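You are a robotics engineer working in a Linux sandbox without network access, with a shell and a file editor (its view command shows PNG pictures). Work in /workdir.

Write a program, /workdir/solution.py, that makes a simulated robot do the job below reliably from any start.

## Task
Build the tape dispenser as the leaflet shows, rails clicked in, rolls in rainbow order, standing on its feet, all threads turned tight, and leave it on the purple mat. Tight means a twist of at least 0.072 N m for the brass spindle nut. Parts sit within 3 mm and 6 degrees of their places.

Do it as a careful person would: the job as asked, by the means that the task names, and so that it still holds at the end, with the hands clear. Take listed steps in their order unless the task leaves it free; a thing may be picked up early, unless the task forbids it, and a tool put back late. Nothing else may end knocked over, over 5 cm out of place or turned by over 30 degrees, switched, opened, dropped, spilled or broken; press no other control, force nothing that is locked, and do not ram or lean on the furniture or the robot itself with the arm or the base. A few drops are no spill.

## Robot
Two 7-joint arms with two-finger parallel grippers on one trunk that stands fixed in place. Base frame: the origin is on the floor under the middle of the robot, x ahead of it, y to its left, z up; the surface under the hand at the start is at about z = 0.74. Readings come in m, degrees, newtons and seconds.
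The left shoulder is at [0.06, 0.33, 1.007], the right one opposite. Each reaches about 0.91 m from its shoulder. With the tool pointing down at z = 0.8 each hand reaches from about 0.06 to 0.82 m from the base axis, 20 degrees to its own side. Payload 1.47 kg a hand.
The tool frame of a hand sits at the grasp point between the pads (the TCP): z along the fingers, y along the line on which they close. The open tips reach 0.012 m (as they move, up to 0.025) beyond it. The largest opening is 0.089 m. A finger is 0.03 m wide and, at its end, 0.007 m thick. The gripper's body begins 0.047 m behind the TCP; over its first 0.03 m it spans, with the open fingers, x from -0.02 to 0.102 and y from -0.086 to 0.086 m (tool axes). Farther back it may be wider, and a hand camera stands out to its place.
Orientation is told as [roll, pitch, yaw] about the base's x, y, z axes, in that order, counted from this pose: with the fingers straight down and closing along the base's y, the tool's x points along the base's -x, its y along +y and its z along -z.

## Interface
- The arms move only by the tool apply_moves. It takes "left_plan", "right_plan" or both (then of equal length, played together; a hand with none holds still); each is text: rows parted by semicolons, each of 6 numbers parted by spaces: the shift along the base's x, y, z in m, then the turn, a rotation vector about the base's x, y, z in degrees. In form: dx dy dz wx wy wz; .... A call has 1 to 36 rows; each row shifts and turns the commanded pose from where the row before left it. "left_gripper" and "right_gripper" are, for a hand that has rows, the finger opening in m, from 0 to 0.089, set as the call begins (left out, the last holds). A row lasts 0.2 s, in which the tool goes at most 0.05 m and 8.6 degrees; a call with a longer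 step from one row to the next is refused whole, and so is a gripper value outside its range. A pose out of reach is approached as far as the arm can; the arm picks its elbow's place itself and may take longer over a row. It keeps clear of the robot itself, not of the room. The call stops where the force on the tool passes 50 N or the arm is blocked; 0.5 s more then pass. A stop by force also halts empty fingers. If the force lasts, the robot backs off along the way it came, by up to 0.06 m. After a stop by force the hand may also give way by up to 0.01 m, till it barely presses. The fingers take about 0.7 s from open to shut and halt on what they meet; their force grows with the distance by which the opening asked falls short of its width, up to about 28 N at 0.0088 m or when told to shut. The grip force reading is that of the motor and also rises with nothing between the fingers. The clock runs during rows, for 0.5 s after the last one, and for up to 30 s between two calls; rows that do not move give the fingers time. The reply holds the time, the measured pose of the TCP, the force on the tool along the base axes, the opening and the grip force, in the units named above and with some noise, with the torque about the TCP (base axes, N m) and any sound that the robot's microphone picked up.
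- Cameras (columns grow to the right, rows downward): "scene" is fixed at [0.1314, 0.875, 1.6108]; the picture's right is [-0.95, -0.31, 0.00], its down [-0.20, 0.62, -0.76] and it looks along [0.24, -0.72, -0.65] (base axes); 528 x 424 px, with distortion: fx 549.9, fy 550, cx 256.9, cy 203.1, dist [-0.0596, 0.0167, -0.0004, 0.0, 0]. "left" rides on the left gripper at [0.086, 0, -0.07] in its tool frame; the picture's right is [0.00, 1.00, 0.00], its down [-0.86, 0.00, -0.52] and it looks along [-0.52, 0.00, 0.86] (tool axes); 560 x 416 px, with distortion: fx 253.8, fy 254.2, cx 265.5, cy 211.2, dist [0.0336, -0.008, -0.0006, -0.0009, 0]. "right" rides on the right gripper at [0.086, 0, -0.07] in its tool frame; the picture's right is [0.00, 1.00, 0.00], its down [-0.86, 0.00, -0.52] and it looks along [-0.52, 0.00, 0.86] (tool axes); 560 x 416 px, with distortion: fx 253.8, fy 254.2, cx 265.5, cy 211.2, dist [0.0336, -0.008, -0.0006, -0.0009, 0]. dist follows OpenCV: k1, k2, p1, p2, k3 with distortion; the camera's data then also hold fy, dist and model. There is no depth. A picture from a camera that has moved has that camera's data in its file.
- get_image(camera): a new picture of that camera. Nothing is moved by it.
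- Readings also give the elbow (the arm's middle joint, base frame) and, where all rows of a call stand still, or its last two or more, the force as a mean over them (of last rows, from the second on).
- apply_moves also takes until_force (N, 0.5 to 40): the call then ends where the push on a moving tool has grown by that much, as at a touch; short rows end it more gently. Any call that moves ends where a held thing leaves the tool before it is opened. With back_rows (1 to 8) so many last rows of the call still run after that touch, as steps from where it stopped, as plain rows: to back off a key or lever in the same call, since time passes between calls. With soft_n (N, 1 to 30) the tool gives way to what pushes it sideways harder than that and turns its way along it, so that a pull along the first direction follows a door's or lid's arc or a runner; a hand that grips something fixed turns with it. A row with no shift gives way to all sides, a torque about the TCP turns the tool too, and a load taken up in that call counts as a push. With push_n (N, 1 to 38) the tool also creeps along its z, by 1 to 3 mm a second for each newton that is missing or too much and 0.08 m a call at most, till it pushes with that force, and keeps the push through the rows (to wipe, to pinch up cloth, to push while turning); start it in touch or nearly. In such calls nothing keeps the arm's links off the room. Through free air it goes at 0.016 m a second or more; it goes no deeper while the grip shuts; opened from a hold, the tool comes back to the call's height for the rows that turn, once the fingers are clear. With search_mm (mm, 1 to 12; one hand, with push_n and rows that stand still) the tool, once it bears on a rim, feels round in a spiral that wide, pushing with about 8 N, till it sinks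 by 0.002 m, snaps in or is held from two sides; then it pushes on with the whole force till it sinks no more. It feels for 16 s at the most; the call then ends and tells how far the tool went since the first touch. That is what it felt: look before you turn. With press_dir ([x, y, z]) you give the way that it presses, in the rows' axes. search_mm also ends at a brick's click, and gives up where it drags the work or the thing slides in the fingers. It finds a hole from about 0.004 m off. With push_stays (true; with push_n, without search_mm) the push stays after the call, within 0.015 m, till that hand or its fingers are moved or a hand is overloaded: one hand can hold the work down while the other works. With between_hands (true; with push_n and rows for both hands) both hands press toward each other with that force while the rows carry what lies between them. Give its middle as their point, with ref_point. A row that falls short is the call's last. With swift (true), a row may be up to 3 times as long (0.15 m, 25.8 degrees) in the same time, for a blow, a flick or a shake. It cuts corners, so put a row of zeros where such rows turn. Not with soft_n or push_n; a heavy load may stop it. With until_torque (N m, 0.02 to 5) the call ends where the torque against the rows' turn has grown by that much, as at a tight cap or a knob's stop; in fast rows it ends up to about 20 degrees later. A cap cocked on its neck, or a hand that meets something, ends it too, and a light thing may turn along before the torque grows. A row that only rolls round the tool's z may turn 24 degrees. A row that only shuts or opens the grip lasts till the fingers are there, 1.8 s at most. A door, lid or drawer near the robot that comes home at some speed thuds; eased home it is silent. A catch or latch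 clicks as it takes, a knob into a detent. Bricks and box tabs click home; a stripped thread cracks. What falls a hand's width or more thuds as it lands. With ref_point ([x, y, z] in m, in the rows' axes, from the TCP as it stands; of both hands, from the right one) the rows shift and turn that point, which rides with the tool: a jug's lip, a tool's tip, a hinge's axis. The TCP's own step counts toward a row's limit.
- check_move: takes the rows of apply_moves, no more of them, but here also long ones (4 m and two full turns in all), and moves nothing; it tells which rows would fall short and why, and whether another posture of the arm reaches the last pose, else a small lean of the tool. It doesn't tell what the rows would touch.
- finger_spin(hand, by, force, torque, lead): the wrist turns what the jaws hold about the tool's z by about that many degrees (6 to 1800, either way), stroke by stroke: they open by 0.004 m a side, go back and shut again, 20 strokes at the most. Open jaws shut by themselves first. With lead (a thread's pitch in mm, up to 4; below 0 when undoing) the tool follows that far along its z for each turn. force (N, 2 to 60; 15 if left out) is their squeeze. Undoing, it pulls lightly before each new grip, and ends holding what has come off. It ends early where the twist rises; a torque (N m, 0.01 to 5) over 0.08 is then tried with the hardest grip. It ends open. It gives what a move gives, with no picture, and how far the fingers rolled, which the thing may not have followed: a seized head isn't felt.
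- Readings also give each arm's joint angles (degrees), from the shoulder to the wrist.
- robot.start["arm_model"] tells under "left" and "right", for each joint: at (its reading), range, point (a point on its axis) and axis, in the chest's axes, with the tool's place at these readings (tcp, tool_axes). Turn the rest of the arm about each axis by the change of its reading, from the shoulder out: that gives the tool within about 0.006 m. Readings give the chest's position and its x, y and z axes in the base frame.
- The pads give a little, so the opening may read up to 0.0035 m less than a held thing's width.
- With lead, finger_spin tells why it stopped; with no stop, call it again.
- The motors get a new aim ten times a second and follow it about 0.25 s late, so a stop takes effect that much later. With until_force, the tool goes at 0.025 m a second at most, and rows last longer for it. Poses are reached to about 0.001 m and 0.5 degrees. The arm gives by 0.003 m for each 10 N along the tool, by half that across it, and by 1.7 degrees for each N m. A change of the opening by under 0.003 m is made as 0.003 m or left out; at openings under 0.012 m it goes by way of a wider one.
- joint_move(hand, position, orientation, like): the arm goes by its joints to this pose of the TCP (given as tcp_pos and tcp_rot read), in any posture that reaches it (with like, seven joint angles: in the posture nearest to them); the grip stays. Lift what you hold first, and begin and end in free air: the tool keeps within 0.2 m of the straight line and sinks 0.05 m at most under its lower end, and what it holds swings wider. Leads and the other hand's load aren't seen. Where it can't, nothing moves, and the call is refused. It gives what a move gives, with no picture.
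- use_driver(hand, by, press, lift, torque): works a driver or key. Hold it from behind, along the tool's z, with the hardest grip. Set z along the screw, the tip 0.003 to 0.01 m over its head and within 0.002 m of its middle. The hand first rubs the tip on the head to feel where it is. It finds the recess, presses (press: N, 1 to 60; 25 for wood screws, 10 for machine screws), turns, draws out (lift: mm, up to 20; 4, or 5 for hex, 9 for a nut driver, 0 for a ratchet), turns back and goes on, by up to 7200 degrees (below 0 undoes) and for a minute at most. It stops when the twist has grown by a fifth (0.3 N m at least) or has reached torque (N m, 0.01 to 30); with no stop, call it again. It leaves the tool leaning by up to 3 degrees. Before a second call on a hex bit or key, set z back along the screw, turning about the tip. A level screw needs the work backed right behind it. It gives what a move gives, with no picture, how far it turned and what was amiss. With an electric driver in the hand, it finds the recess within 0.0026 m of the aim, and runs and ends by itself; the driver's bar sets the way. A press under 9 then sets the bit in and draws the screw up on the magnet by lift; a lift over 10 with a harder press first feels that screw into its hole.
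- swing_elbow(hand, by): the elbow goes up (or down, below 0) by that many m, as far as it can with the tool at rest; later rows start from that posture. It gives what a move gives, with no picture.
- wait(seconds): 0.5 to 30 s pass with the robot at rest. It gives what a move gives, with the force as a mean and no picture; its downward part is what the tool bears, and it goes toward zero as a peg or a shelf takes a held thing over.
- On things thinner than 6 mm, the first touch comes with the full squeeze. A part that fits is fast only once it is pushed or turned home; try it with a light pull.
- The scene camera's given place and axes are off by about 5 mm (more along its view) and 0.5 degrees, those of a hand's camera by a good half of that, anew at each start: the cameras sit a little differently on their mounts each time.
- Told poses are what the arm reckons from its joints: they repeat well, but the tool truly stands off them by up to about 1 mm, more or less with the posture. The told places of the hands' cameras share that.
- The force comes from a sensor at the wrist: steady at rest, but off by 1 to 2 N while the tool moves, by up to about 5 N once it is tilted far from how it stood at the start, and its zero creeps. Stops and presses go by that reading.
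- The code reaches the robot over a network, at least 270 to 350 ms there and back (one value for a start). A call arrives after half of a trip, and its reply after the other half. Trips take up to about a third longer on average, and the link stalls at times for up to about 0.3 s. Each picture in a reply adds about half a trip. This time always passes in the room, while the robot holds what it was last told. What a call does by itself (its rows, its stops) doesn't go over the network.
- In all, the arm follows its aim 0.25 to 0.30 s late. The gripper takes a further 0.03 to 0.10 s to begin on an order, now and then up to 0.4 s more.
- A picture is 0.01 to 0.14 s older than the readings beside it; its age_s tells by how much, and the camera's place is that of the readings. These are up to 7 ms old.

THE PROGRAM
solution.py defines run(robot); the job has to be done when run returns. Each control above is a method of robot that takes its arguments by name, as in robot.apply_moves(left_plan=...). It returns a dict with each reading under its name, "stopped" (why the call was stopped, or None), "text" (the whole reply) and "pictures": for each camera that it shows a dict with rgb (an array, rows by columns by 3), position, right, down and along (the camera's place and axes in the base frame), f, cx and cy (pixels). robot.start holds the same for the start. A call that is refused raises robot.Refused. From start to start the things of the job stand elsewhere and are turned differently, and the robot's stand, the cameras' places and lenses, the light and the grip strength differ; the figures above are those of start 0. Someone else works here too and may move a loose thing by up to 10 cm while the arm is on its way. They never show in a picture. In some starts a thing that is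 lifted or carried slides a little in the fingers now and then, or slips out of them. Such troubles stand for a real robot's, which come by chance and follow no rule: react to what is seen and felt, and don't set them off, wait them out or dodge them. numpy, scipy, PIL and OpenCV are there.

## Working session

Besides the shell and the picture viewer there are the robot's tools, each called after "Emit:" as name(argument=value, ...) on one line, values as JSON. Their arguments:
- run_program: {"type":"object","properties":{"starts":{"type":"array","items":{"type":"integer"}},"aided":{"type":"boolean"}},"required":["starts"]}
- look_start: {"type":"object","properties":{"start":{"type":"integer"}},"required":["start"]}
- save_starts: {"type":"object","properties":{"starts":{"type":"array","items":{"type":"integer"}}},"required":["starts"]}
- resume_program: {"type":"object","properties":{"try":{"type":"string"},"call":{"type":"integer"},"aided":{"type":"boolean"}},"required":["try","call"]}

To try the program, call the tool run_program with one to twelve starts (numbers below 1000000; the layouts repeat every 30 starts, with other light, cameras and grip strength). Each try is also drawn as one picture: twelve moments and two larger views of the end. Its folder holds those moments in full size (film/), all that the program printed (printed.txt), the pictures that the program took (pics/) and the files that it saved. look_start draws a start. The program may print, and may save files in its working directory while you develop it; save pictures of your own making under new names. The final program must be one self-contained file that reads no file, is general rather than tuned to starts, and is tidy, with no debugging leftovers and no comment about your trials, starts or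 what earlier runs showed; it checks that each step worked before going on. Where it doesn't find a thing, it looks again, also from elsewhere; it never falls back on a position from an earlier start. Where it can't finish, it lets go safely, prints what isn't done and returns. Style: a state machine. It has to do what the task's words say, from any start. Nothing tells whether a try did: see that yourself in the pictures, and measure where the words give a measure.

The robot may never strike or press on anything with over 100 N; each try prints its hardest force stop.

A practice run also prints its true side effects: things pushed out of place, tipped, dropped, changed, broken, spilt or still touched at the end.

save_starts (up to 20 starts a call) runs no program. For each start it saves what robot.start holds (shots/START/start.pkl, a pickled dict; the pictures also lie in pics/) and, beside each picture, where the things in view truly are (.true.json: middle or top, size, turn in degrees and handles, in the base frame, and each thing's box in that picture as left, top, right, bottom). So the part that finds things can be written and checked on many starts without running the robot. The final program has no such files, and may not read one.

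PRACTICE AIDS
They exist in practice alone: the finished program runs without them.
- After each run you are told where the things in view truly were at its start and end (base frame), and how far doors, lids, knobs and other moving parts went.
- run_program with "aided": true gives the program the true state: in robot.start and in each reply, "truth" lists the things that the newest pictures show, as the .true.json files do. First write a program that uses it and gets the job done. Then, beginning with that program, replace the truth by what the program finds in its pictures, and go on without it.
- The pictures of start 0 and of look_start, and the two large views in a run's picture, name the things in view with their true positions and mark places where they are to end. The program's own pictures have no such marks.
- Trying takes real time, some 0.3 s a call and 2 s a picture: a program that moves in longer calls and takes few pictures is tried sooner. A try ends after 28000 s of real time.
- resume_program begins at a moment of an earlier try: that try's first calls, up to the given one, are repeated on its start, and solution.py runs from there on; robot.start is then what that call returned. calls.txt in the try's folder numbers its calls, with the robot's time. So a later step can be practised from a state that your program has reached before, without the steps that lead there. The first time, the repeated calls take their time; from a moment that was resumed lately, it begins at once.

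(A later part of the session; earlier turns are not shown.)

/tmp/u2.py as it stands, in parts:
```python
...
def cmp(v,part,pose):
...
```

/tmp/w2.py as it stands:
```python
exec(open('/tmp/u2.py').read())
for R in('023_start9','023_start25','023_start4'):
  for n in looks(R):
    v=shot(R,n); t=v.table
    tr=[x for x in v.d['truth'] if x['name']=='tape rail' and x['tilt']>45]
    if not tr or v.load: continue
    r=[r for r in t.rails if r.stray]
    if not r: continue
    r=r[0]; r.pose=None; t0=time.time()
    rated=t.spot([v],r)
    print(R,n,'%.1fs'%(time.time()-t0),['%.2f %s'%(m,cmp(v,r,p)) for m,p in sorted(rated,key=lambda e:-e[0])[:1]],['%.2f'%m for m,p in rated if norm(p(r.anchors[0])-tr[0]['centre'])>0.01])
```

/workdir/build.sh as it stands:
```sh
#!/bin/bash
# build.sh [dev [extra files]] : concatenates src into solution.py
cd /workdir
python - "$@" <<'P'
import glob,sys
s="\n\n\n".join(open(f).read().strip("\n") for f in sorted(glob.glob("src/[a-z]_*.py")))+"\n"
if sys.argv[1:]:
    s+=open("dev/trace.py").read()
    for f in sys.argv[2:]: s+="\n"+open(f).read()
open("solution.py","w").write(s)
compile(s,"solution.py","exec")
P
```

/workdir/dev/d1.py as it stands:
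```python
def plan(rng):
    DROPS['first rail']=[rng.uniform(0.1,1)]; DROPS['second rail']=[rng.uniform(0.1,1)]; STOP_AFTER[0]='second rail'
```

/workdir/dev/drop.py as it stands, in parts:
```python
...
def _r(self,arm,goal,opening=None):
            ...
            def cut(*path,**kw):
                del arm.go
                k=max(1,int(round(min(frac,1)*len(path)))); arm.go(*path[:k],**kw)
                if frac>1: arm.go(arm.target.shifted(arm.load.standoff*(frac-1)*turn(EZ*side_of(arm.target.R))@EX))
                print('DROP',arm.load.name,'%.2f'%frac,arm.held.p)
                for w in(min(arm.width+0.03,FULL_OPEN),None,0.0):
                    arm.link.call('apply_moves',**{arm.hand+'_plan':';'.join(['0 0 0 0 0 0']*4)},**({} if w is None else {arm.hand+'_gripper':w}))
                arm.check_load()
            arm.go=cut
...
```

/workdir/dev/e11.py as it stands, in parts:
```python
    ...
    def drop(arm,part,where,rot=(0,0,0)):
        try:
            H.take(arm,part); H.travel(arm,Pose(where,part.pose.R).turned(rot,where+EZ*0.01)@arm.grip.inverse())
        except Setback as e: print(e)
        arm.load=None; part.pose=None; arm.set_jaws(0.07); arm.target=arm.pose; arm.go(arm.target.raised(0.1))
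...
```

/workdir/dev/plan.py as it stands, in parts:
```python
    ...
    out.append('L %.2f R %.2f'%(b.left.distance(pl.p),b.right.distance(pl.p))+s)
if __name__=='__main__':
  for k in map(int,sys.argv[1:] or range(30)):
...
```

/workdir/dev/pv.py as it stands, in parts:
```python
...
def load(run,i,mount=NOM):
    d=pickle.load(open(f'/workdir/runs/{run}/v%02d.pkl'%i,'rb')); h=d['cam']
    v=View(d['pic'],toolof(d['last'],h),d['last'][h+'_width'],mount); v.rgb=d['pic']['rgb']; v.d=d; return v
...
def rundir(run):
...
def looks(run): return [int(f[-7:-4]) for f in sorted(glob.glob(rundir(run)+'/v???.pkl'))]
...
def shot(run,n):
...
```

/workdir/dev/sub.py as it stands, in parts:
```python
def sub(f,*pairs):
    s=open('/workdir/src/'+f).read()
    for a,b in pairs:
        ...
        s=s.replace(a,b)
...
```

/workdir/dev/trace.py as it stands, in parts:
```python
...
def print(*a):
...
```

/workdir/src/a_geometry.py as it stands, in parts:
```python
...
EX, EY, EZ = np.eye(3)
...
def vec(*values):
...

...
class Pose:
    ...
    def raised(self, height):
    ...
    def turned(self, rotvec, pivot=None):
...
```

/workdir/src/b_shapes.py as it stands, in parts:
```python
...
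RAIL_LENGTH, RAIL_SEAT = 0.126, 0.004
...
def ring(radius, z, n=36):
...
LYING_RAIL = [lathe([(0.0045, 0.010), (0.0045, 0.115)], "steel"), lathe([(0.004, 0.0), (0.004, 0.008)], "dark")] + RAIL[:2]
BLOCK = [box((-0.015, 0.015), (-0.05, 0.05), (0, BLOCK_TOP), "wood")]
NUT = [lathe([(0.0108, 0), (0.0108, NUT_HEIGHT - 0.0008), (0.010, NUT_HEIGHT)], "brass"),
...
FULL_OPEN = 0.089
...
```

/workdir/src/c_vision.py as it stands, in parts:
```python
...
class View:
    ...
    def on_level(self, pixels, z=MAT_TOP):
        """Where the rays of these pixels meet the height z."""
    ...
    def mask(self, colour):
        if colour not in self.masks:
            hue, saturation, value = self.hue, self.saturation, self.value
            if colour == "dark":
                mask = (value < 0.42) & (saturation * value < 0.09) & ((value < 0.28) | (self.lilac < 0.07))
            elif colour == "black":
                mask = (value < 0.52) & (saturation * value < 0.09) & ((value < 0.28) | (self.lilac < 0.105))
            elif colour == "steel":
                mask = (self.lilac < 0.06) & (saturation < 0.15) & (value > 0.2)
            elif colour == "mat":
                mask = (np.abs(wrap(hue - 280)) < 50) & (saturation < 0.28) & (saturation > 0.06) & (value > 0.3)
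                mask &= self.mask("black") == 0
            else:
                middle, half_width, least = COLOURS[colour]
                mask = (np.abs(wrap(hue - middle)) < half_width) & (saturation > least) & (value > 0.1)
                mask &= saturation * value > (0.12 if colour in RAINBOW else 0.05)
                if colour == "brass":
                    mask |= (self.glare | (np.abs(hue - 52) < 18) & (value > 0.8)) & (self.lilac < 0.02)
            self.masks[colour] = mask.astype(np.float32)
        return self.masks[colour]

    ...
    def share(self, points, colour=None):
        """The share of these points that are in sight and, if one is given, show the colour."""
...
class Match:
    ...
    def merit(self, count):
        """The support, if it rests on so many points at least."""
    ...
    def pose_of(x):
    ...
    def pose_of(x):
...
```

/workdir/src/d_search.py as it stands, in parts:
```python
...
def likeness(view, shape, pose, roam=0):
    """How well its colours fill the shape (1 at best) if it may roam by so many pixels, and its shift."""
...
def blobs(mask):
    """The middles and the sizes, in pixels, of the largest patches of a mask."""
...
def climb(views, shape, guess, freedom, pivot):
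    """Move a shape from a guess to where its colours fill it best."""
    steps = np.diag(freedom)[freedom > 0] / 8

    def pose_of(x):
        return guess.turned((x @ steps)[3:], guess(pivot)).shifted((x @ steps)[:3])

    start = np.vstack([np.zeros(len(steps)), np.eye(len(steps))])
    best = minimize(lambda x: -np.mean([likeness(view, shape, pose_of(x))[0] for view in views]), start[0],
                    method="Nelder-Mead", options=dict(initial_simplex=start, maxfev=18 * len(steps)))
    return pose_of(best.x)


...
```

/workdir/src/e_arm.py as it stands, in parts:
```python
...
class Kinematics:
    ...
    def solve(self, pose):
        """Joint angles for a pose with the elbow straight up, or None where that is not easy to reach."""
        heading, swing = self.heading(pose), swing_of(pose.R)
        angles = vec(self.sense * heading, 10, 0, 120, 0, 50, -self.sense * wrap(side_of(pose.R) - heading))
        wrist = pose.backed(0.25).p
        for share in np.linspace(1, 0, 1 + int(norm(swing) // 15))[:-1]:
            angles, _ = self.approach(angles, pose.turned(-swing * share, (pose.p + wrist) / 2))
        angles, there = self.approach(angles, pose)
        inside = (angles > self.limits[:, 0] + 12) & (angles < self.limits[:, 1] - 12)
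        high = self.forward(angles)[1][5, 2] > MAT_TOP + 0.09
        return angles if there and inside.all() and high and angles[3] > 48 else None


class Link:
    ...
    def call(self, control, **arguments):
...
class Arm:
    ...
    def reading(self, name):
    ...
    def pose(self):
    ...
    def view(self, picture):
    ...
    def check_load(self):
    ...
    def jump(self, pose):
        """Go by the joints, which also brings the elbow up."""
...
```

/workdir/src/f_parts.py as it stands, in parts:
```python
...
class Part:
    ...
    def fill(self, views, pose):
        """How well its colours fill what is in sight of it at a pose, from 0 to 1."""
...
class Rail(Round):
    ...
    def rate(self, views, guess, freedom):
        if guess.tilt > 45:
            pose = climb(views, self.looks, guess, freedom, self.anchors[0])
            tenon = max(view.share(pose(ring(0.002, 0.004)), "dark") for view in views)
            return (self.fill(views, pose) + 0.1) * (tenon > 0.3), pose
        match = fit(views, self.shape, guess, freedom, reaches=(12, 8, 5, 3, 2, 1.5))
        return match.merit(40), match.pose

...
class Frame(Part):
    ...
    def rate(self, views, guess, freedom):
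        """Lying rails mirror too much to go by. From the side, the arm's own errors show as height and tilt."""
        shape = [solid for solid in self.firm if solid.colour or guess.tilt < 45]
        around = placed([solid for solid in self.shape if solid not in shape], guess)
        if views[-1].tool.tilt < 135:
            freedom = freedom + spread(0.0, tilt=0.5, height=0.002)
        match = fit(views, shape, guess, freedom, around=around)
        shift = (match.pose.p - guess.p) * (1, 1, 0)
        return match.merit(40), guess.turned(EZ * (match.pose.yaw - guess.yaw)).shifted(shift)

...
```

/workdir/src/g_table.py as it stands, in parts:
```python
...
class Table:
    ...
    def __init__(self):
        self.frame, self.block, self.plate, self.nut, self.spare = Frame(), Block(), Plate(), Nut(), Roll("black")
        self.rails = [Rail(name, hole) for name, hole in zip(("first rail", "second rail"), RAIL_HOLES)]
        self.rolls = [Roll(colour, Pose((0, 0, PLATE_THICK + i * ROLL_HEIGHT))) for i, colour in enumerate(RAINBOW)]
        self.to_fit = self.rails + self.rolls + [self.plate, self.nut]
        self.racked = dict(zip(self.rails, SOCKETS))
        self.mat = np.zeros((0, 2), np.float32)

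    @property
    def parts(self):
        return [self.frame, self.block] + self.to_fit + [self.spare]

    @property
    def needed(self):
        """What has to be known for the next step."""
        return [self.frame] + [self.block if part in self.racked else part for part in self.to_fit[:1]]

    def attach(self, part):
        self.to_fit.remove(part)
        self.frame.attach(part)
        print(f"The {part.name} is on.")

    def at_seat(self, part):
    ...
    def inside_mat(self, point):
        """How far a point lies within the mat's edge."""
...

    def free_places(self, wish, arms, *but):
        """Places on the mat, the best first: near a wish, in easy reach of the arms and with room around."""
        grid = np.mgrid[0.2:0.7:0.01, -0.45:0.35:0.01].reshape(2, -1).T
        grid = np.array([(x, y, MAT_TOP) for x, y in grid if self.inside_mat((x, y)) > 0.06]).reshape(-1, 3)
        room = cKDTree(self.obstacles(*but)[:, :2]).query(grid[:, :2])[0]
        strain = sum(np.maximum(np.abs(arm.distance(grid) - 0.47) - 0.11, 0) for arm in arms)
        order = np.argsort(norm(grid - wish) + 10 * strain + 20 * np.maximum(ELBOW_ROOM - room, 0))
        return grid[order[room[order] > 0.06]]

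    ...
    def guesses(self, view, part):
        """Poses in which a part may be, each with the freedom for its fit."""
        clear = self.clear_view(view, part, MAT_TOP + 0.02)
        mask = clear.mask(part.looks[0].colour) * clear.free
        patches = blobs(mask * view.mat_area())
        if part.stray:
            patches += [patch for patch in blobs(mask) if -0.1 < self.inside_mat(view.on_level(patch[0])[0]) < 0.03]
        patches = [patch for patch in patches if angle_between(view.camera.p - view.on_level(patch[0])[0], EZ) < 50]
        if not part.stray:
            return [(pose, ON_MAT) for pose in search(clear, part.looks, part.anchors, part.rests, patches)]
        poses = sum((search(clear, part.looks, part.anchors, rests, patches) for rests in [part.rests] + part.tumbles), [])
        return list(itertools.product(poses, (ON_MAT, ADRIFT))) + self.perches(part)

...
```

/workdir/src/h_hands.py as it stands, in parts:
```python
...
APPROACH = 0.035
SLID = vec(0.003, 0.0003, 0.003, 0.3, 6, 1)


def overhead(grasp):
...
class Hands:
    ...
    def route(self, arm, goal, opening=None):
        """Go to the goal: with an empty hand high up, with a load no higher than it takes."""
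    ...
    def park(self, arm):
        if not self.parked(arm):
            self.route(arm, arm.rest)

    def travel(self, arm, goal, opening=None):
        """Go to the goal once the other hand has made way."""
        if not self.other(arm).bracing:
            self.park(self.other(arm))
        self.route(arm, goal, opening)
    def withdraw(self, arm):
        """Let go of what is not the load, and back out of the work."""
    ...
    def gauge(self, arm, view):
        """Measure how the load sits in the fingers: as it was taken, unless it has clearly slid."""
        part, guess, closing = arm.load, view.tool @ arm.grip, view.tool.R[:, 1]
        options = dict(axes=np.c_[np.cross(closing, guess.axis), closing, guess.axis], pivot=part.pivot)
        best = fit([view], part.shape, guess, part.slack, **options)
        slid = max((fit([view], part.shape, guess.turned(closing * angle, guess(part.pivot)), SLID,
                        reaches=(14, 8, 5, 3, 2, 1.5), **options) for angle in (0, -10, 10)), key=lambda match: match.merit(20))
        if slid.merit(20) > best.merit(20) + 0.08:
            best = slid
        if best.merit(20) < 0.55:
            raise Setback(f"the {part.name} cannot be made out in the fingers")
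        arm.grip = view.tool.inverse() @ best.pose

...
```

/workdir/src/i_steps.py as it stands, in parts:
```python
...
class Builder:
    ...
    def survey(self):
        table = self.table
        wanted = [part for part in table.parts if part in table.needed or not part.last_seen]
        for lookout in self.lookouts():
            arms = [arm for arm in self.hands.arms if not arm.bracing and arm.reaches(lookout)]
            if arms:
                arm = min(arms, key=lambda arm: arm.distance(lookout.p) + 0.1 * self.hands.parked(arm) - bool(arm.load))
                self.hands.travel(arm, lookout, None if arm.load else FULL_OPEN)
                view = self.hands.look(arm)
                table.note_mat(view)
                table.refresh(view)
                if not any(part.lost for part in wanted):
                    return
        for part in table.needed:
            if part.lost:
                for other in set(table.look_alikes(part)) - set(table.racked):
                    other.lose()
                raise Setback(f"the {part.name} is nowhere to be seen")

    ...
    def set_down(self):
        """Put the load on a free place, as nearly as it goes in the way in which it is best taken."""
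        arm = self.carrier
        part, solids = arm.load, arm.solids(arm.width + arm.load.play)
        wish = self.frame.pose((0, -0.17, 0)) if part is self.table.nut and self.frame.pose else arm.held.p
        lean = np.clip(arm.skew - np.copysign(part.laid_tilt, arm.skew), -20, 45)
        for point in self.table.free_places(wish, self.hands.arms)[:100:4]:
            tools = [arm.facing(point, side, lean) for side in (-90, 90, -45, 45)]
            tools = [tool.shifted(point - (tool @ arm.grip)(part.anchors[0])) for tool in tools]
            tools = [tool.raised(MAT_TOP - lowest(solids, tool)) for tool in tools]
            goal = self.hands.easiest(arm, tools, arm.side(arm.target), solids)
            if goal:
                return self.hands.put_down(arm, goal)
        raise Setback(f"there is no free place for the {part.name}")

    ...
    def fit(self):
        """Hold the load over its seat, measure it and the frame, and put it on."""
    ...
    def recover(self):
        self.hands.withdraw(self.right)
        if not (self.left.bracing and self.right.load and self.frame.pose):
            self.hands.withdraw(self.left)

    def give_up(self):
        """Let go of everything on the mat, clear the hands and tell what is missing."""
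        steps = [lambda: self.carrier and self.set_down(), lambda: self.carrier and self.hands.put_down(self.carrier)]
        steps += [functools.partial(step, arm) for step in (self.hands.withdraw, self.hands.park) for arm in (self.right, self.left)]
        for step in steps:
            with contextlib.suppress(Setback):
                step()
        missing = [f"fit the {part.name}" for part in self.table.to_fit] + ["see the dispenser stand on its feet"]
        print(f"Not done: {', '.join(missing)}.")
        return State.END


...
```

```bash
cd /workdir && python - <<'E'
exec(open('dev/sub.py').read())
sub('f_parts.py',
('''            tenon = max(view.share(pose(ring(0.002, 0.004)), "dark") for view in views)
            return (self.fill(views, pose) + 0.1) * (tenon > 0.3), pose
''','''            ends = [sum(view.share(pose(TENON + EZ * z), "dark") for view in views) for z in (0, RAIL_LENGTH - 0.008)]
            return (self.fill(views, pose) + 0.1) * (ends[0] > ends[1] + 0.08), pose
'''),
("views[-1].tool.tilt < 135","views[-1].tool.tilt < 150"))
sub('b_shapes.py',
('''BLOCK = [''','''TENON = np.vstack([ring(0.002, z, 8) for z in (-0.002, 0.001, 0.004, 0.007)])
BLOCK = ['''))
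sub('c_vision.py',
('''(saturation < 0.15) & (value > 0.2)''','''(saturation < 0.15) & (value > 0.35)'''))
sub('d_search.py',
('''    start = np.vstack([np.zeros(len(steps)), np.eye(len(steps))])
    best = minimize(lambda x: -np.mean([likeness(view, shape, pose_of(x))[0] for view in views]), start[0],
                    method="Nelder-Mead", options=dict(initial_simplex=start, maxfev=18 * len(steps)))
    return pose_of(best.x)
''','''    def cost(x):
        return 0.002 * x @ x - np.mean([likeness(view, shape, pose_of(x))[0] for view in views])

    start = np.vstack([np.zeros(len(steps)), np.eye(len(steps))])
    options = dict(initial_simplex=start, maxfev=18 * len(steps))
    return pose_of(minimize(cost, start[0], method="Nelder-Mead", options=options).x)
'''))
sub('g_table.py',
('''            patches += [patch for patch in blobs(mask) if -0.1 < self.inside_mat(view.on_level(patch[0])[0]) < 0.03]
''','''            patches += [patch for patch in blobs(mask) if self.beside_mat(view.on_level(patch[0])[0])]
'''),
('''    def free_places(''','''    def beside_mat(self, point):
        """Whether a point lies about the mat's far edge or sides. At its near edge the table ends."""
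        return self.inside_mat(point) < 0.03 and self.inside_mat(point - 0.06 * EX) > -0.05

    def free_places('''))
sub('e_arm.py',
('''and high and angles[3] > 48 else''','''and high and angles[1] > -72 and angles[3] > 48 else'''),
('''    @property
    def held(self):''','''    @property
    def twisted(self):
        """Whether the upper arm has rolled far from where the elbow is straight up."""
        return abs(self.reading("joint angles")[2]) > 75

    @property
    def held(self):'''))
sub('h_hands.py',
('''            self.route(arm, arm.rest)

''','''            self.route(arm, arm.rest)
            if arm.twisted and not arm.load:
                with contextlib.suppress(Setback):
                    arm.jump(arm.rest)

'''),
('''        slid = max((fit([view], part.shape, guess.turned(closing * angle, guess(part.pivot)), SLID,
                        reaches=(14, 8, 5, 3, 2, 1.5), **options) for angle in (0, -10, 10)), key=lambda match: match.merit(20))
''','''        starts = [guess.turned(closing * angle, guess(part.pivot)).raised(-drop) for angle, drop in SLIDES]
        slid = max((fit([view], part.shape, start, SLID, reaches=(14, 8, 5, 3, 2, 1.5), **options) for start in starts),
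                   key=lambda match: match.merit(20))
'''),
('''SLID = vec(0.003, 0.0003, 0.003, 0.3, 6, 1)
''','''SLID = vec(0.003, 0.0003, 0.003, 0.3, 6, 1)
SLIDES = ((0, 0), (-10, 0), (10, 0), (0, 0.008), (0, 0.016))
'''))
sub('i_steps.py',
('''for side in (-90, 90, -45, 45)]''','''for side in (-90, 90)]'''),
('''                self.hands.travel(arm, lookout, None if arm.load else FULL_OPEN)
''','''                with contextlib.suppress(Setback):
                    self.hands.travel(arm, lookout, None if arm.load else FULL_OPEN)
'''),
('''            self.hands.withdraw(self.left)

    def give_up''','''            self.hands.withdraw(self.left)
        for arm in self.hands.arms:
            if arm.twisted and not (arm.load or arm.bracing):
                self.hands.park(arm)

    def give_up'''))
E
python /tmp/w2.py 2>&1 | awk 'NR<14 || NR%4==0' | cut -c1-170
cat > /tmp/w3.py <<'E'
exec(open('/tmp/u2.py').read())
def g2(v,tag):
    part,guess,closing=v.load,v.tool@v.grip,v.tool.R[:,1]
    o=dict(axes=np.c_[np.cross(closing,guess.axis),closing,guess.axis],pivot=part.pivot)
    best=fit([v],part.shape,guess,part.slack,**o)
    ms=[fit([v],part.shape,guess.turned(closing*a,guess(part.pivot)).raised(-d),SLID,reaches=(14,8,5,3,2,1.5),**o) for a,d in SLIDES]
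    sl=max(ms,key=lambda m:m.merit(20))
    print(tag,part.name[:6],'pre',cmp(v,part,guess)[4:22],'| %.2f'%best.support,cmp(v,part,best.pose)[4:22],'|',' '.join('%.2f'%m.support for m in ms),cmp(v,part,sl.pose)[4:],'SLID' if sl.merit(20)>best.merit(20)+0.08 else '')
for R in sys.argv[2:]:
    for n in looks(R):
        d=pickle.load(open(rundir(R)+'/v%03d.pkl'%n,'rb')); l=d['state']['arms'][d['hand']]['load']
        if l and (sys.argv[1]=='all' or sys.argv[1] in l): g2(shot(R,n),R[2:]+' %d'%n)
E
sed -i 's/^if __name__==.__main__. and len(sys.argv)>1:/if __name__=="__main__" and len(sys.argv)>1 and "u2" in sys.argv[0]:/' /tmp/u2.py; sed -i "s/^if __name__=='__main__':/if 'plan.py' in sys.argv[0]:/" dev/plan.py
python /tmp/w3.py rail 023_start9 023_start4 022_start11 022_start3 022_start8 022_start14 022_start20 | cut -c1-190
```

```text
023_start9 295 0.5s ['0.77 err [ 0.7  0.3 -0.2] tilt 90/90.0'] []
023_start9 298 0.1s [] []
023_start9 300 0.0s [] []
023_start9 302 0.5s ['0.88 err [ 0.7 -0.4 -0.2] tilt 90/90.0'] []
023_start9 305 0.5s ['0.73 err [-0.8 -0.9 -0.2] tilt 90/90.0'] []
023_start9 308 0.0s [] []
023_start9 311 0.1s [] []
023_start9 314 0.2s [] []
023_start9 316 0.0s [] []
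023_start9 319 0.1s [] []
023_start9 322 0.2s [] []
023_start25 26 1.7s ['0.86 err [-1.1  0.  -0.2] tilt 90/90.0'] []
023_start25 28 1.5s ['0.96 err [-2.   0.8 -0.2] tilt 90/90.0'] []
023_start25 42 0.7s ['0.81 err [-1.9 -0.6 -0.2] tilt 90/90.0'] []
023_start25 58 1.6s ['0.74 err [-1.8 -0.6 -0.2] tilt 90/90.0'] []
023_start25 82 0.6s ['0.80 err [-0.6  0.2 -0.2] tilt 90/90.0'] []
023_start25 98 0.7s ['0.82 err [ 0.  -0.4 -0.2] tilt 90/90.0'] []
023_start25 112 1.5s ['0.75 err [-2.2  0.4 -0.2] tilt 90/90.0'] []
023_start25 136 0.6s ['0.80 err [ 1.2 -0.2 -0.2] tilt 90/90.0'] []
023_start25 152 0.6s ['0.79 err [-0.3 -0.3 -0.2] tilt 90/90.0'] []
023_start25 168 0.6s ['0.76 err [-2.  -0.4 -0.2] tilt 90/90.0'] []
023_start25 192 0.6s ['0.76 err [ 1.2 -0.1 -0.2] tilt 90/90.0'] []
023_start4 26 0.7s ['0.81 err [-0.4  1.5 -0.2] tilt 90/90.0'] []
023_start4 58 0.6s ['0.84 err [ 1.8 -0.6 -0.2] tilt 90/90.0'] []
3_start9 25 first  pre [  0.2   0.5 -18.2 | 0.76 [ -0.3   0.7 -17.8 | 0.77 0.79 0.37 0.88 0.98 [-0.6  0.9 -1. ] tilt 1/1.1 SLID
3_start9 64 first  pre [  1.2  -1.1 -13.3 | 0.83 [  0.8  -0.2 -12.  | 0.76 0.86 0.45 0.89 0.98 [ 0.7 -0.1  0.6] tilt 1/0.9 SLID
3_start9 98 first  pre [  1.3   0.5 -10.9 | 0.83 [  0.5   0.8 -11.7 | 0.87 0.81 0.50 0.98 0.86 [-0.9  1.5 -0.9] tilt 2/0.6 SLID
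3_start9 134 first  pre [  1.1  -0.1 -11.  | 0.77 [  0.1   0.2 -10.1 | 0.81 0.81 0.41 0.99 0.99 [-0.7  0.7 -1. ] tilt 1/0.2 SLID
3_start9 167 first  pre [ 1.1  0.2 -9.6] t | 0.77 [ 0.3  0.8 -8.4] t | 0.82 0.79 0.43 0.98 0.88 [-0.4  1.1 -1.2] tilt 2/0.9 SLID
3_start9 192 first  pre [-0.4  1.1 -8.9] t | 0.82 [-1.3  1.6 -7.5] t | 0.85 0.81 0.36 0.94 0.91 [-0.3  1.  -1.2] tilt 1/0.1 SLID
3_start9 218 first  pre [-1.5  1.4 -7. ] t | 0.84 [-1.9  1.6 -6.3] t | 0.83 0.81 0.42 0.97 0.94 [-0.7  0.9 -0.8] tilt 1/0.3 SLID
3_start9 244 first  pre [-1.6  0.8 -6.3] t | 0.88 [-1.7  0.9 -4.3] t | 0.89 0.91 0.47 0.97 0.89 [-0.9  0.4 -1. ] tilt 1/0.1 SLID
3_start9 269 first  pre [-0.6  1.1 -3.6] t | 0.97 [-1.   1.2 -1.5] t | 0.97 0.97 0.43 0.90 0.91 [-1.1  1.3 -1.6] tilt 2/0.4 
3_start4 36 first  pre [ 0.1 -1.  -0.8] t | 0.90 [-0.3 -0.2  0. ] t | 0.92 0.69 0.88 0.60 0.67 [-0.4 -0.1 -0.3] tilt 2/1.4 
3_start4 67 second pre [ 0.3  0.2 -1.6] t | 0.90 [ 0.3  0.7 -1. ] t | 0.77 0.85 0.81 0.61 0.49 [-1.5 -0.3 -0.4] tilt 1/3.8 
2_start11 83 first  pre [-0.6  0.8  0.6] t | 0.97 [-0.1  0.6  0.4] t | 0.95 0.90 0.61 0.87 0.71 [0.9 0.1 1.3] tilt 0/0.3 
2_start11 101 second pre [-0.9  0.9  0.2] t | 0.95 [-1.2  0.7  0.1] t | 0.97 0.98 0.51 0.89 0.70 [-0.3  1.  -0.9] tilt 1/1.2 
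2_start3 69 first  pre [-0.5  0.1 -0.6] t | 0.97 [-0.5 -0.1 -0.7] t | 0.98 0.98 0.60 0.88 0.92 [-0.2 -0.7 -0.1] tilt 0/0.4 
2_start3 86 second pre [ 0.3  0.8 -0.4] t | 0.99 [-0.   0.8  0.2] t | 0.99 0.98 0.50 0.87 0.93 [-0.1  0.8  0.2] tilt 0/0.4 
2_start8 41 first  pre [-0.7  1.3  0.4] t | 0.96 [-0.6  1.1  0.1] t | 0.96 0.97 0.46 0.89 0.70 [-0.7  1.2 -0.1] tilt 0/0.4 
2_start8 59 second pre [ 0.3  0.7 -0.2] t | 1.00 [-0.3  0.5 -0.6] t | 1.00 0.90 0.56 0.89 0.94 [-0.6  0.5 -0.4] tilt 0/0.6 
2_start14 56 first  pre [ 0.1 -0.1  0.1] t | 0.98 [-0.2  0.1  0.3] t | 0.98 0.99 0.49 0.90 0.92 [-0.5  0.5 -0.2] tilt 1/0.4 
2_start14 71 second pre [-0.8  0.5  0.2] t | 1.00 [-1.   0.4  0.2] t | 1.00 1.00 0.52 0.88 0.94 [-0.7  0.4 -0.1] tilt 0/0.5 
2_start20 27 first  pre [-0.2  1.3 -0. ] t | 0.99 [ 0.1  1.3 -0.4] t | 0.99 0.99 0.48 0.85 0.91 [ 0.2  1.2 -0.3] tilt 0/0.5 
2_start20 44 second pre [-2.   0.8 -0.6] t | 1.00 [-2.   0.9 -0.4] t | 1.00 0.89 0.37 0.87 0.93 [-1.5  1.  -0.9] tilt 0/0.6 
```

```bash
cd /workdir && grep -n "" runs/023_start9/trace.txt | sed -n '/^[0-9]*:25 LOOK/,/^[0-9]*:100 /p' | cut -d: -f2- | sed 's/ q \[[^]]*\]//; s/ T \[[^]]*\]//' | cut -c1-200
```

```text
25 LOOK right first rail err [  0.2   0.5 -18.2] tilt 1/0.0
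   gauge first rail 0.76 0.77 0.79 0.37 99 [ 0.2 -0.   0.4] [-0.   0.4  0. ] err [ -0.3   0.7 -17.8] tilt 1/0.4
   settle frame True 0.98 raw 0.98 moved [ 0.2 -0.2  0. ] err [-0.4 -0.  -0.5] tilt 0/0.0 yaw -1.0/-0.8
26 t59 apply r 2 {} [0.52, -0.0501, 0.8856] [-0.1, -0.5, 150.4] F [-0.2, -0.8, 3.6] w 0.012 27.2  
27 t60 apply r 2 {} [0.5204, -0.0487, 0.8851] [-0.3, -0.5, 150.4] F [-1.3, -0.9, 11.9] w 0.012 27.8  
28 t61 apply r 2 {} [0.52, -0.0491, 0.8851] [-0.5, -0.4, 150.4] F [-0.6, -0.4, 11.3] w 0.012 27.6  
29 t62 apply r 2 {} [0.5191, -0.0502, 0.8853] [-0.6, -0.3, 150.4] F [-0.3, -0.2, 11.2] w 0.012 28.3  
30 t64 apply r 8 {'until_force': 8} [0.5197, -0.0496, 0.8842] [-0.6, -0.3, 150.4] F [-0.5, -0.3, 0.2] w 0.012 28.0 stopped in row 5 (right hand): the force on the tool changed by as much as was asked;
31 t66 apply r 2 {} [0.5203, -0.0487, 0.884] [-0.6, -0.2, 150.4] F [-1.3, -1.0, 8.5] w 0.012 27.7  
32 t67 apply r 2 {} [0.5218, -0.0491, 0.8839] [-0.7, -0.2, 150.4] F [-1.6, -0.8, 9.0] w 0.012 27.5  
33 t68 apply r 2 {} [0.5208, -0.0505, 0.8839] [-1.0, 0.0, 150.4] F [-0.1, -0.1, 7.2] w 0.012 27.8  
34 t70 apply r 2 {} [0.5196, -0.0509, 0.8838] [-1.1, 0.1, 150.4] F [0.3, -0.2, 7.1] w 0.012 28.3  
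35 t72 apply r 8 {'until_force': 8} [0.5201, -0.0501, 0.8839] [-1.0, 0.1, 150.5] F [-0.5, -0.6, 1.2] w 0.012 27.4 stopped in row 5 (right hand): the force on the tool changed by as much as was asked; 
36 t73 apply r 2 {} [0.521, -0.0489, 0.8837] [-1.1, 0.1, 150.5] F [-1.8, -1.0, 10.4] w 0.012 28.1  
37 t74 apply r 2 {} [0.5188, -0.048, 0.8834] [-1.2, 0.4, 150.5] F [-0.4, -1.3, 10.6] w 0.012 28.4  
38 t75 apply r 2 {} [0.5171, -0.0491, 0.8835] [-1.4, 0.4, 150.5] F [0.2, -0.7, 9.3] w 0.012 28.0  
39 t77 apply r 2 {} [0.5162, -0.0498, 0.8833] [-1.6, 0.3, 150.5] F [0.0, 0.0, 9.8] w 0.012 28.1  
40 t79 apply r 8 {'until_force': 8} [0.5163, -0.0485, 0.8832] [-1.4, 0.4, 150.6] F [-0.7, -0.7, 1.7] w 0.0116 28.2 stopped in row 5 (right hand): the force on the tool changed by as much as was asked;
41 t80 apply r 2 {} [0.5183, -0.0479, 0.8834] [-0.7, -0.2, 150.3] F [-0.3, 0.1, 7.7] w 0.0116 27.6  
42 t81 apply r 2 {} [0.5203, -0.0477, 0.8831] [-0.4, -0.3, 150.3] F [-1.4, -0.8, 8.5] w 0.0116 27.5  
43 t82 apply r 2 {} [0.52, -0.0479, 0.8831] [-0.5, -0.2, 150.3] F [-0.7, -0.4, 7.8] w 0.0116 28.2  
44 t84 apply r 2 {} [0.5195, -0.0496, 0.8831] [-0.8, -0.1, 150.3] F [-0.1, -0.2, 7.7] w 0.0116 28.0  
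45 t86 apply r 8 {'until_force': 8} [0.5203, -0.0479, 0.8832] [-0.7, -0.1, 150.3] F [-0.3, -0.4, 0.6] w 0.0116 27.8 stopped in row 5 (right hand): the force on the tool changed by as much as was asked
46 t87 apply r 2 {} [0.5208, -0.0474, 0.8828] [-0.6, 0.0, 150.3] F [-1.7, -1.5, 9.1] w 0.0116 27.7  
47 t88 apply r 2 {} [0.5202, -0.0495, 0.8826] [-1.1, 0.0, 150.4] F [-0.3, 0.2, 8.4] w 0.0116 28.1  
48 t90 apply r 2 {} [0.5187, -0.0511, 0.883] [-1.3, 0.2, 150.3] F [0.8, 0.2, 7.7] w 0.0116 28.1  
49 t91 apply r 2 {} [0.517, -0.0525, 0.8828] [-1.5, 0.3, 150.3] F [1.5, 1.3, 7.7] w 0.0116 27.9  
50 t93 apply r 8 {'until_force': 8} [0.5175, -0.0515, 0.8829] [-1.4, 0.3, 150.4] F [-0.4, -0.6, 1.5] w 0.0116 28.2 stopped in row 5 (right hand): the force on the tool changed by as much as was asked;
51 t94 apply r 1 {} [0.5189, -0.0505, 0.8826] [-0.7, -0.1, 150.4] F [-0.1, 0.0, 8.6] w 0.0116 27.8  
52 t95 apply r 2 {} [0.5224, -0.0505, 0.8824] [-0.5, -0.4, 150.4] F [-0.8, -0.3, 9.0] w 0.0116 28.0  
53 t96 apply r 2 {} [0.5216, -0.051, 0.8826] [-0.7, -0.2, 150.4] F [-0.1, 0.1, 8.5] w 0.0116 27.8  
54 t98 apply r 2 {} [0.5212, -0.0523, 0.8824] [-0.9, -0.2, 150.4] F [0.3, 0.6, 8.2] w 0.0116 27.9  
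55 t100 apply r 8 {'until_force': 8} [0.5217, -0.0518, 0.8825] [-0.8, -0.1, 150.4] F [-0.2, -0.6, 2.2] w 0.0116 28.2 stopped in row 5 (right hand): the force on the tool changed by as much as was aske
56 t100 apply r 1 {} [0.5224, -0.0508, 0.8823] [-0.8, -0.1, 150.5] F [-1.0, -0.9, 8.4] w 0.0116 28.2  
57 t102 apply r 2 {} [0.5184, -0.0482, 0.8821] [-0.8, 0.2, 150.4] F [-0.1, -1.9, 9.3] w 0.0116 28.3  
58 t103 apply r 2 {} [0.5165, -0.0483, 0.8823] [-1.1, 0.2, 150.4] F [0.4, -0.5, 8.1] w 0.0116 27.9  
59 t104 apply r 2 {} [0.5144, -0.0495, 0.8823] [-1.3, 0.3, 150.4] F [1.0, 0.3, 7.8] w 0.0116 27.3  
60 t106 apply r 8 {'until_force': 8} [0.515, -0.0486, 0.8822] [-1.2, 0.2, 150.5] F [-0.2, -0.6, 1.9] w 0.0116 27.6 stopped in row 5 (right hand): the force on the tool changed by as much as was asked;
61 t108 apply r 1 {} [0.5156, -0.0477, 0.8819] [-1.2, 0.2, 150.5] F [-1.0, -1.0, 7.3] w 0.0116 27.6  
# Setback: the first rail does not go on.
== RECOVER after call 61 t108 cpu 3
== FIT after call 61 t108 cpu 3
62 t110 apply r 5 {} [0.5186, -0.051, 0.8886] [-0.1, -0.3, 150.1] F [-0.6, -0.7, 4.2] w 0.0116 27.6  
63 t111 apply r 2 {} [0.5185, -0.0508, 0.8894] [-0.2, -0.4, 150.1] F [-0.3, -0.2, -0.5] w 0.0116 28.0  
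64 LOOK right first rail err [  1.2  -1.1 -13.3] tilt 1/0.2
   gauge first rail 0.83 0.76 0.86 0.45 98 [0.3 0.2 1.2] [-0.4  0.5  0. ] err [  0.8  -0.2 -12. ] tilt 1/0.6
   settle frame True 0.98 raw 0.98 moved [-1.2  0.7  0. ] err [ 0.8  0.3 -0.5] tilt 0/0.0 yaw -1.0/-1.0
65 t113 apply r 2 {} [0.5173, -0.0496, 0.8821] [-0.2, -0.9, 150.1] F [0.0, -0.3, -0.1] w 0.0116 27.9  
66 t114 apply r 2 {} [0.5178, -0.0492, 0.8818] [-0.2, -0.8, 150.1] F [-1.3, -1.0, 7.1] w 0.0116 27.8  
67 t116 apply r 8 {'until_force': 8} [0.5186, -0.0487, 0.8817] [-0.3, -0.8, 150.1] F [0.0, -0.5, 1.0] w 0.0116 28.3 stopped in row 5 (right hand): the force on the tool changed by as much as was asked
68 t117 apply r 1 {} [0.5182, -0.0491, 0.8816] [-0.4, -0.8, 150.1] F [-0.1, -0.3, 5.2] w 0.0116 27.6  
69 t118 apply r 2 {} [0.5187, -0.0499, 0.8816] [-0.5, -1.0, 150.2] F [-1.1, -0.2, 5.6] w 0.0116 28.2  
70 t120 apply r 8 {'until_force': 8} [0.5192, -0.0495, 0.8816] [-0.4, -0.9, 150.2] F [-0.6, -0.1, 0.9] w 0.0116 27.7 stopped in row 5 (right hand): the force on the tool changed by as much as was aske
71 t122 apply r 1 {} [0.5189, -0.0499, 0.8816] [-0.5, -0.9, 150.2] F [-0.3, 0.0, 3.6] w 0.0116 28.2  
72 t123 apply r 2 {} [0.517, -0.0491, 0.8817] [-0.5, -0.6, 150.2] F [0.9, -0.8, 3.6] w 0.0116 27.9  
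73 t124 apply r 2 {} [0.5169, -0.0491, 0.8817] [-0.4, -0.6, 150.2] F [1.0, -0.8, 3.5] w 0.0116 27.9  
74 t126 apply r 2 {} [0.516, -0.0487, 0.8815] [-0.4, -0.6, 150.2] F [1.0, -1.0, 3.6] w 0.0116 27.9  
75 t127 apply r 8 {'until_force': 8} [0.515, -0.0483, 0.8817] [-0.4, -0.3, 150.2] F [0.8, -0.6, 1.0] w 0.0116 28.0 stopped in row 5 (right hand): the force on the tool changed by as much as was asked;
76 t128 apply r 1 {} [0.5161, -0.0481, 0.8814] [-0.4, -1.0, 150.1] F [-0.2, -1.3, 4.9] w 0.0116 27.4  
77 t130 apply r 2 {} [0.517, -0.0471, 0.8814] [-0.3, -1.1, 150.1] F [-1.1, -2.0, 5.8] w 0.0116 28.0  
78 t131 apply r 2 {} [0.5175, -0.0473, 0.8812] [-0.3, -1.3, 150.1] F [-2.0, -1.5, 6.1] w 0.0116 28.0  
79 t132 apply r 2 {} [0.5177, -0.0477, 0.8812] [-0.5, -1.3, 150.2] F [-1.6, -1.0, 5.3] w 0.0116 27.6  
80 t134 apply r 8 {'until_force': 8} [0.5191, -0.0486, 0.8816] [-0.5, -1.3, 150.1] F [-0.8, -0.3, 1.0] w 0.0116 27.7 stopped in row 6 (right hand): the force on the tool changed by as much as was aske
81 t135 apply r 1 {} [0.5189, -0.0489, 0.8815] [-0.6, -1.2, 150.1] F [-1.0, -0.6, 3.8] w 0.0116 27.8  
82 t137 apply r 2 {} [0.5175, -0.0505, 0.8813] [-0.9, -1.1, 150.2] F [0.4, 0.6, 2.6] w 0.0116 28.3  
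83 t138 apply r 2 {} [0.517, -0.0508, 0.8813] [-1.0, -1.1, 150.2] F [0.6, 0.7, 2.8] w 0.0116 27.6  
84 t139 apply r 2 {} [0.5173, -0.0514, 0.8813] [-1.0, -1.2, 150.2] F [0.3, 1.1, 2.8] w 0.0116 28.0  
85 t141 apply r 8 {'until_force': 8} [0.5168, -0.052, 0.8813] [-1.0, -1.0, 150.2] F [-0.1, -0.1, 0.0] w 0.0116 28.1 stopped in row 5 (right hand): the force on the tool changed by as much as was asked
86 t142 apply r 1 {} [0.5165, -0.0524, 0.8812] [-0.6, -1.0, 150.2] F [-0.1, -0.1, 3.7] w 0.0116 28.4  
87 t143 apply r 2 {} [0.5192, -0.0528, 0.8811] [-0.5, -1.2, 150.3] F [-1.4, 0.0, 4.1] w 0.0116 27.6  
88 t145 apply r 2 {} [0.5203, -0.0522, 0.8813] [-0.3, -1.2, 150.2] F [-1.6, -0.7, 4.1] w 0.0116 27.5  
89 t146 apply r 2 {} [0.5206, -0.0514, 0.8813] [-0.2, -1.1, 150.3] F [-1.8, -1.4, 4.1] w 0.0116 27.7  
90 t148 apply r 8 {'until_force': 8} [0.5209, -0.0511, 0.8813] [-0.3, -0.9, 150.3] F [-0.3, -0.3, 0.8] w 0.0116 27.6 stopped in row 5 (right hand): the force on the tool changed by as much as was aske
91 t149 apply r 1 {} [0.5211, -0.0509, 0.8812] [-0.2, -0.9, 150.3] F [-0.7, -0.8, 3.9] w 0.0116 28.0  
92 t150 apply r 2 {} [0.5165, -0.0489, 0.881] [-0.2, -0.9, 150.1] F [0.5, -1.4, 4.2] w 0.0116 28.3  
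93 t151 apply r 2 {} [0.5158, -0.0484, 0.881] [-0.2, -0.8, 150.0] F [0.7, -1.6, 4.4] w 0.0116 27.6  
94 t153 apply r 2 {} [0.5151, -0.0478, 0.881] [-0.2, -0.8, 150.0] F [0.7, -1.5, 4.6] w 0.0116 27.9  
95 t154 apply r 8 {'until_force': 8} [0.5154, -0.0471, 0.881] [-0.2, -0.8, 150.0] F [-0.1, -0.4, 1.6] w 0.0116 28.2 stopped in row 5 (right hand): the force on the tool changed by as much as was asked
96 t156 apply r 1 {} [0.515, -0.0466, 0.8809] [-0.1, -0.6, 150.0] F [0.0, -1.2, 4.1] w 0.0116 28.1  
# Setback: the first rail does not go on.
== RECOVER after call 96 t156 cpu 3
== FIT after call 96 t156 cpu 3
97 t158 apply r 5 {} [0.5167, -0.0504, 0.8902] [-0.7, -1.6, 150.1] F [-0.1, -0.3, -0.4] w 0.0116 28.2  
98 LOOK right first rail err [  1.3   0.5 -10.9] tilt 2/0.7
   gauge first rail 0.83 0.87 0.81 0.50 98 [ 0.2 -0.1 -0.9] [ 0.1  0.8 -0. ] err [  0.5   0.8 -11.7] tilt 2/0.4
   settle frame True 1.00 raw 1.00 moved [-0.6 -0.6  0. ] err [ 0.4  0.9 -0.5] tilt 0/0.0 yaw -2.0/-1.5
99 t160 apply r 2 {} [0.5154, -0.0501, 0.8817] [-0.8, -2.1, 149.6] F [-0.2, -0.2, -0.2] w 0.0116 27.4  
100 t161 apply r 2 {} [0.5162, -0.0498, 0.8806] [-0.6, -2.1, 149.6] F [-0.9, -0.5, 6.8] w 0.0116 28.0  
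```

```bash
cd /workdir && python - <<'E'
s=open('dev/drop.py').read()
s=s.replace("arm.link.call('apply_moves',**{arm.hand+'_plan':';'.join(['0 0 0 0 0 0']*4)},","arm.link.call('apply_moves',**{arm.hand+'_plan':';'.join(['0 0 %f 0 0 0'%(0.008 if w is None and arm.load in _B[0].table.rails else 0)]*4)},")
s=s.replace("                arm.check_load()","                arm.target=arm.pose; arm.check_load()")
open('dev/drop.py','w').write(s)
E
./build.sh dev dev/drop.py dev/d1.py; cat dev/sum.sh dev/tr.sh
```

```text
#!/bin/bash
# sum.sh RUNPREFIX : one-screen summary of anomalies
for d in /workdir/runs/$1*; do python - $d <<'Q'
import re,sys
d=sys.argv[1]; L=open(d+'/trace.txt').read().split('\n'); print('##',d.split('/')[-1])
low=[]; last=''
for l in L:
    m=re.match(r'(\d+) ',l)
    if m: last=m.group(1)
    if l.startswith('# Set') or l.startswith('# Not') or 'REFUSED' in l or 'LOSE' in l or 'thud' in l or 'crack' in l: print(' ',last,l[:120] if 'heard' not in l else l[l.index('heard'):][:40])
    m=re.match(r'   settle (.*?) (True|False) ([\d. ]*?)\s*(?:raw ([\d.]+))? (moved \[(.*?)\])?',l)
    if m and m.group(2)=='True':
        mer=max(map(float,m.group(3).split() or [0])) if m.group(3).strip() else None
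        e=re.search(r'err \[(.*?)\]',l); e=e and max(abs(float(x)) for x in e.group(1).split())
        mv=re.search(r'moved \[(.*?)\]',l); mv=mv and max(abs(float(x)) for x in mv.group(1).split())
        f=float(l.split('True')[1].split()[0])
        if (0<f<0.76) or (e and e>3.5) or (mv and mv>6): print(' ',last,l.strip()[:150])
    if l.startswith('   gauge'):
        e=re.search(r'err \[(.*?)\]',l); e=e and max(abs(float(x)) for x in e.group(1).split())
        v=re.findall(r'\[(.*?)\]',l); big=max(abs(float(x)) for x in (v[0]+' '+v[1]).split())
        if big>1.4 or (e and e>1.5) or max(map(float,re.findall(r' (\d\.\d\d)',l)[:4]))<0.8: print(' ',last,l.strip()[:170])
    if l.startswith('   calibrate') and float(l.split()[1])<0.88: print(' ',last,l.strip())
    if 'stopped' in l and 'as much as was asked' not in l and 'torque grew' not in l and 'left the tool' not in l: print(' ',last,l[l.index('stopped'):][:160])
st=[(l.split()[1],int(l.split()[5][1:])) for l in L if l.startswith('==')]
print('  states',len(st),'dithers',[ (i) for i in [sum("'until_force'" in x and 'as much as' in x for x in seg.split('\n')) for seg in '\n'.join(L).split('\n== ') if seg.startswith('FIT')]], L[-2][:60], [l for l in L if l.startswith('==')][-1][-16:])
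Q
done
#!/bin/bash
# tr.sh RUN [width] : trace without the plain moves
grep -E '^(#|==|   )|LOOK|stopped|heard|REFUSED' /workdir/runs/$1/trace.txt | sed -E 's/ q \[[^]]*\]//; s/stopped in row ([0-9]+) \((left|right) hand\): the force on the tool changed by as much as was asked.*/STOP-F \1/' | cut -c1-${2:-210}
```

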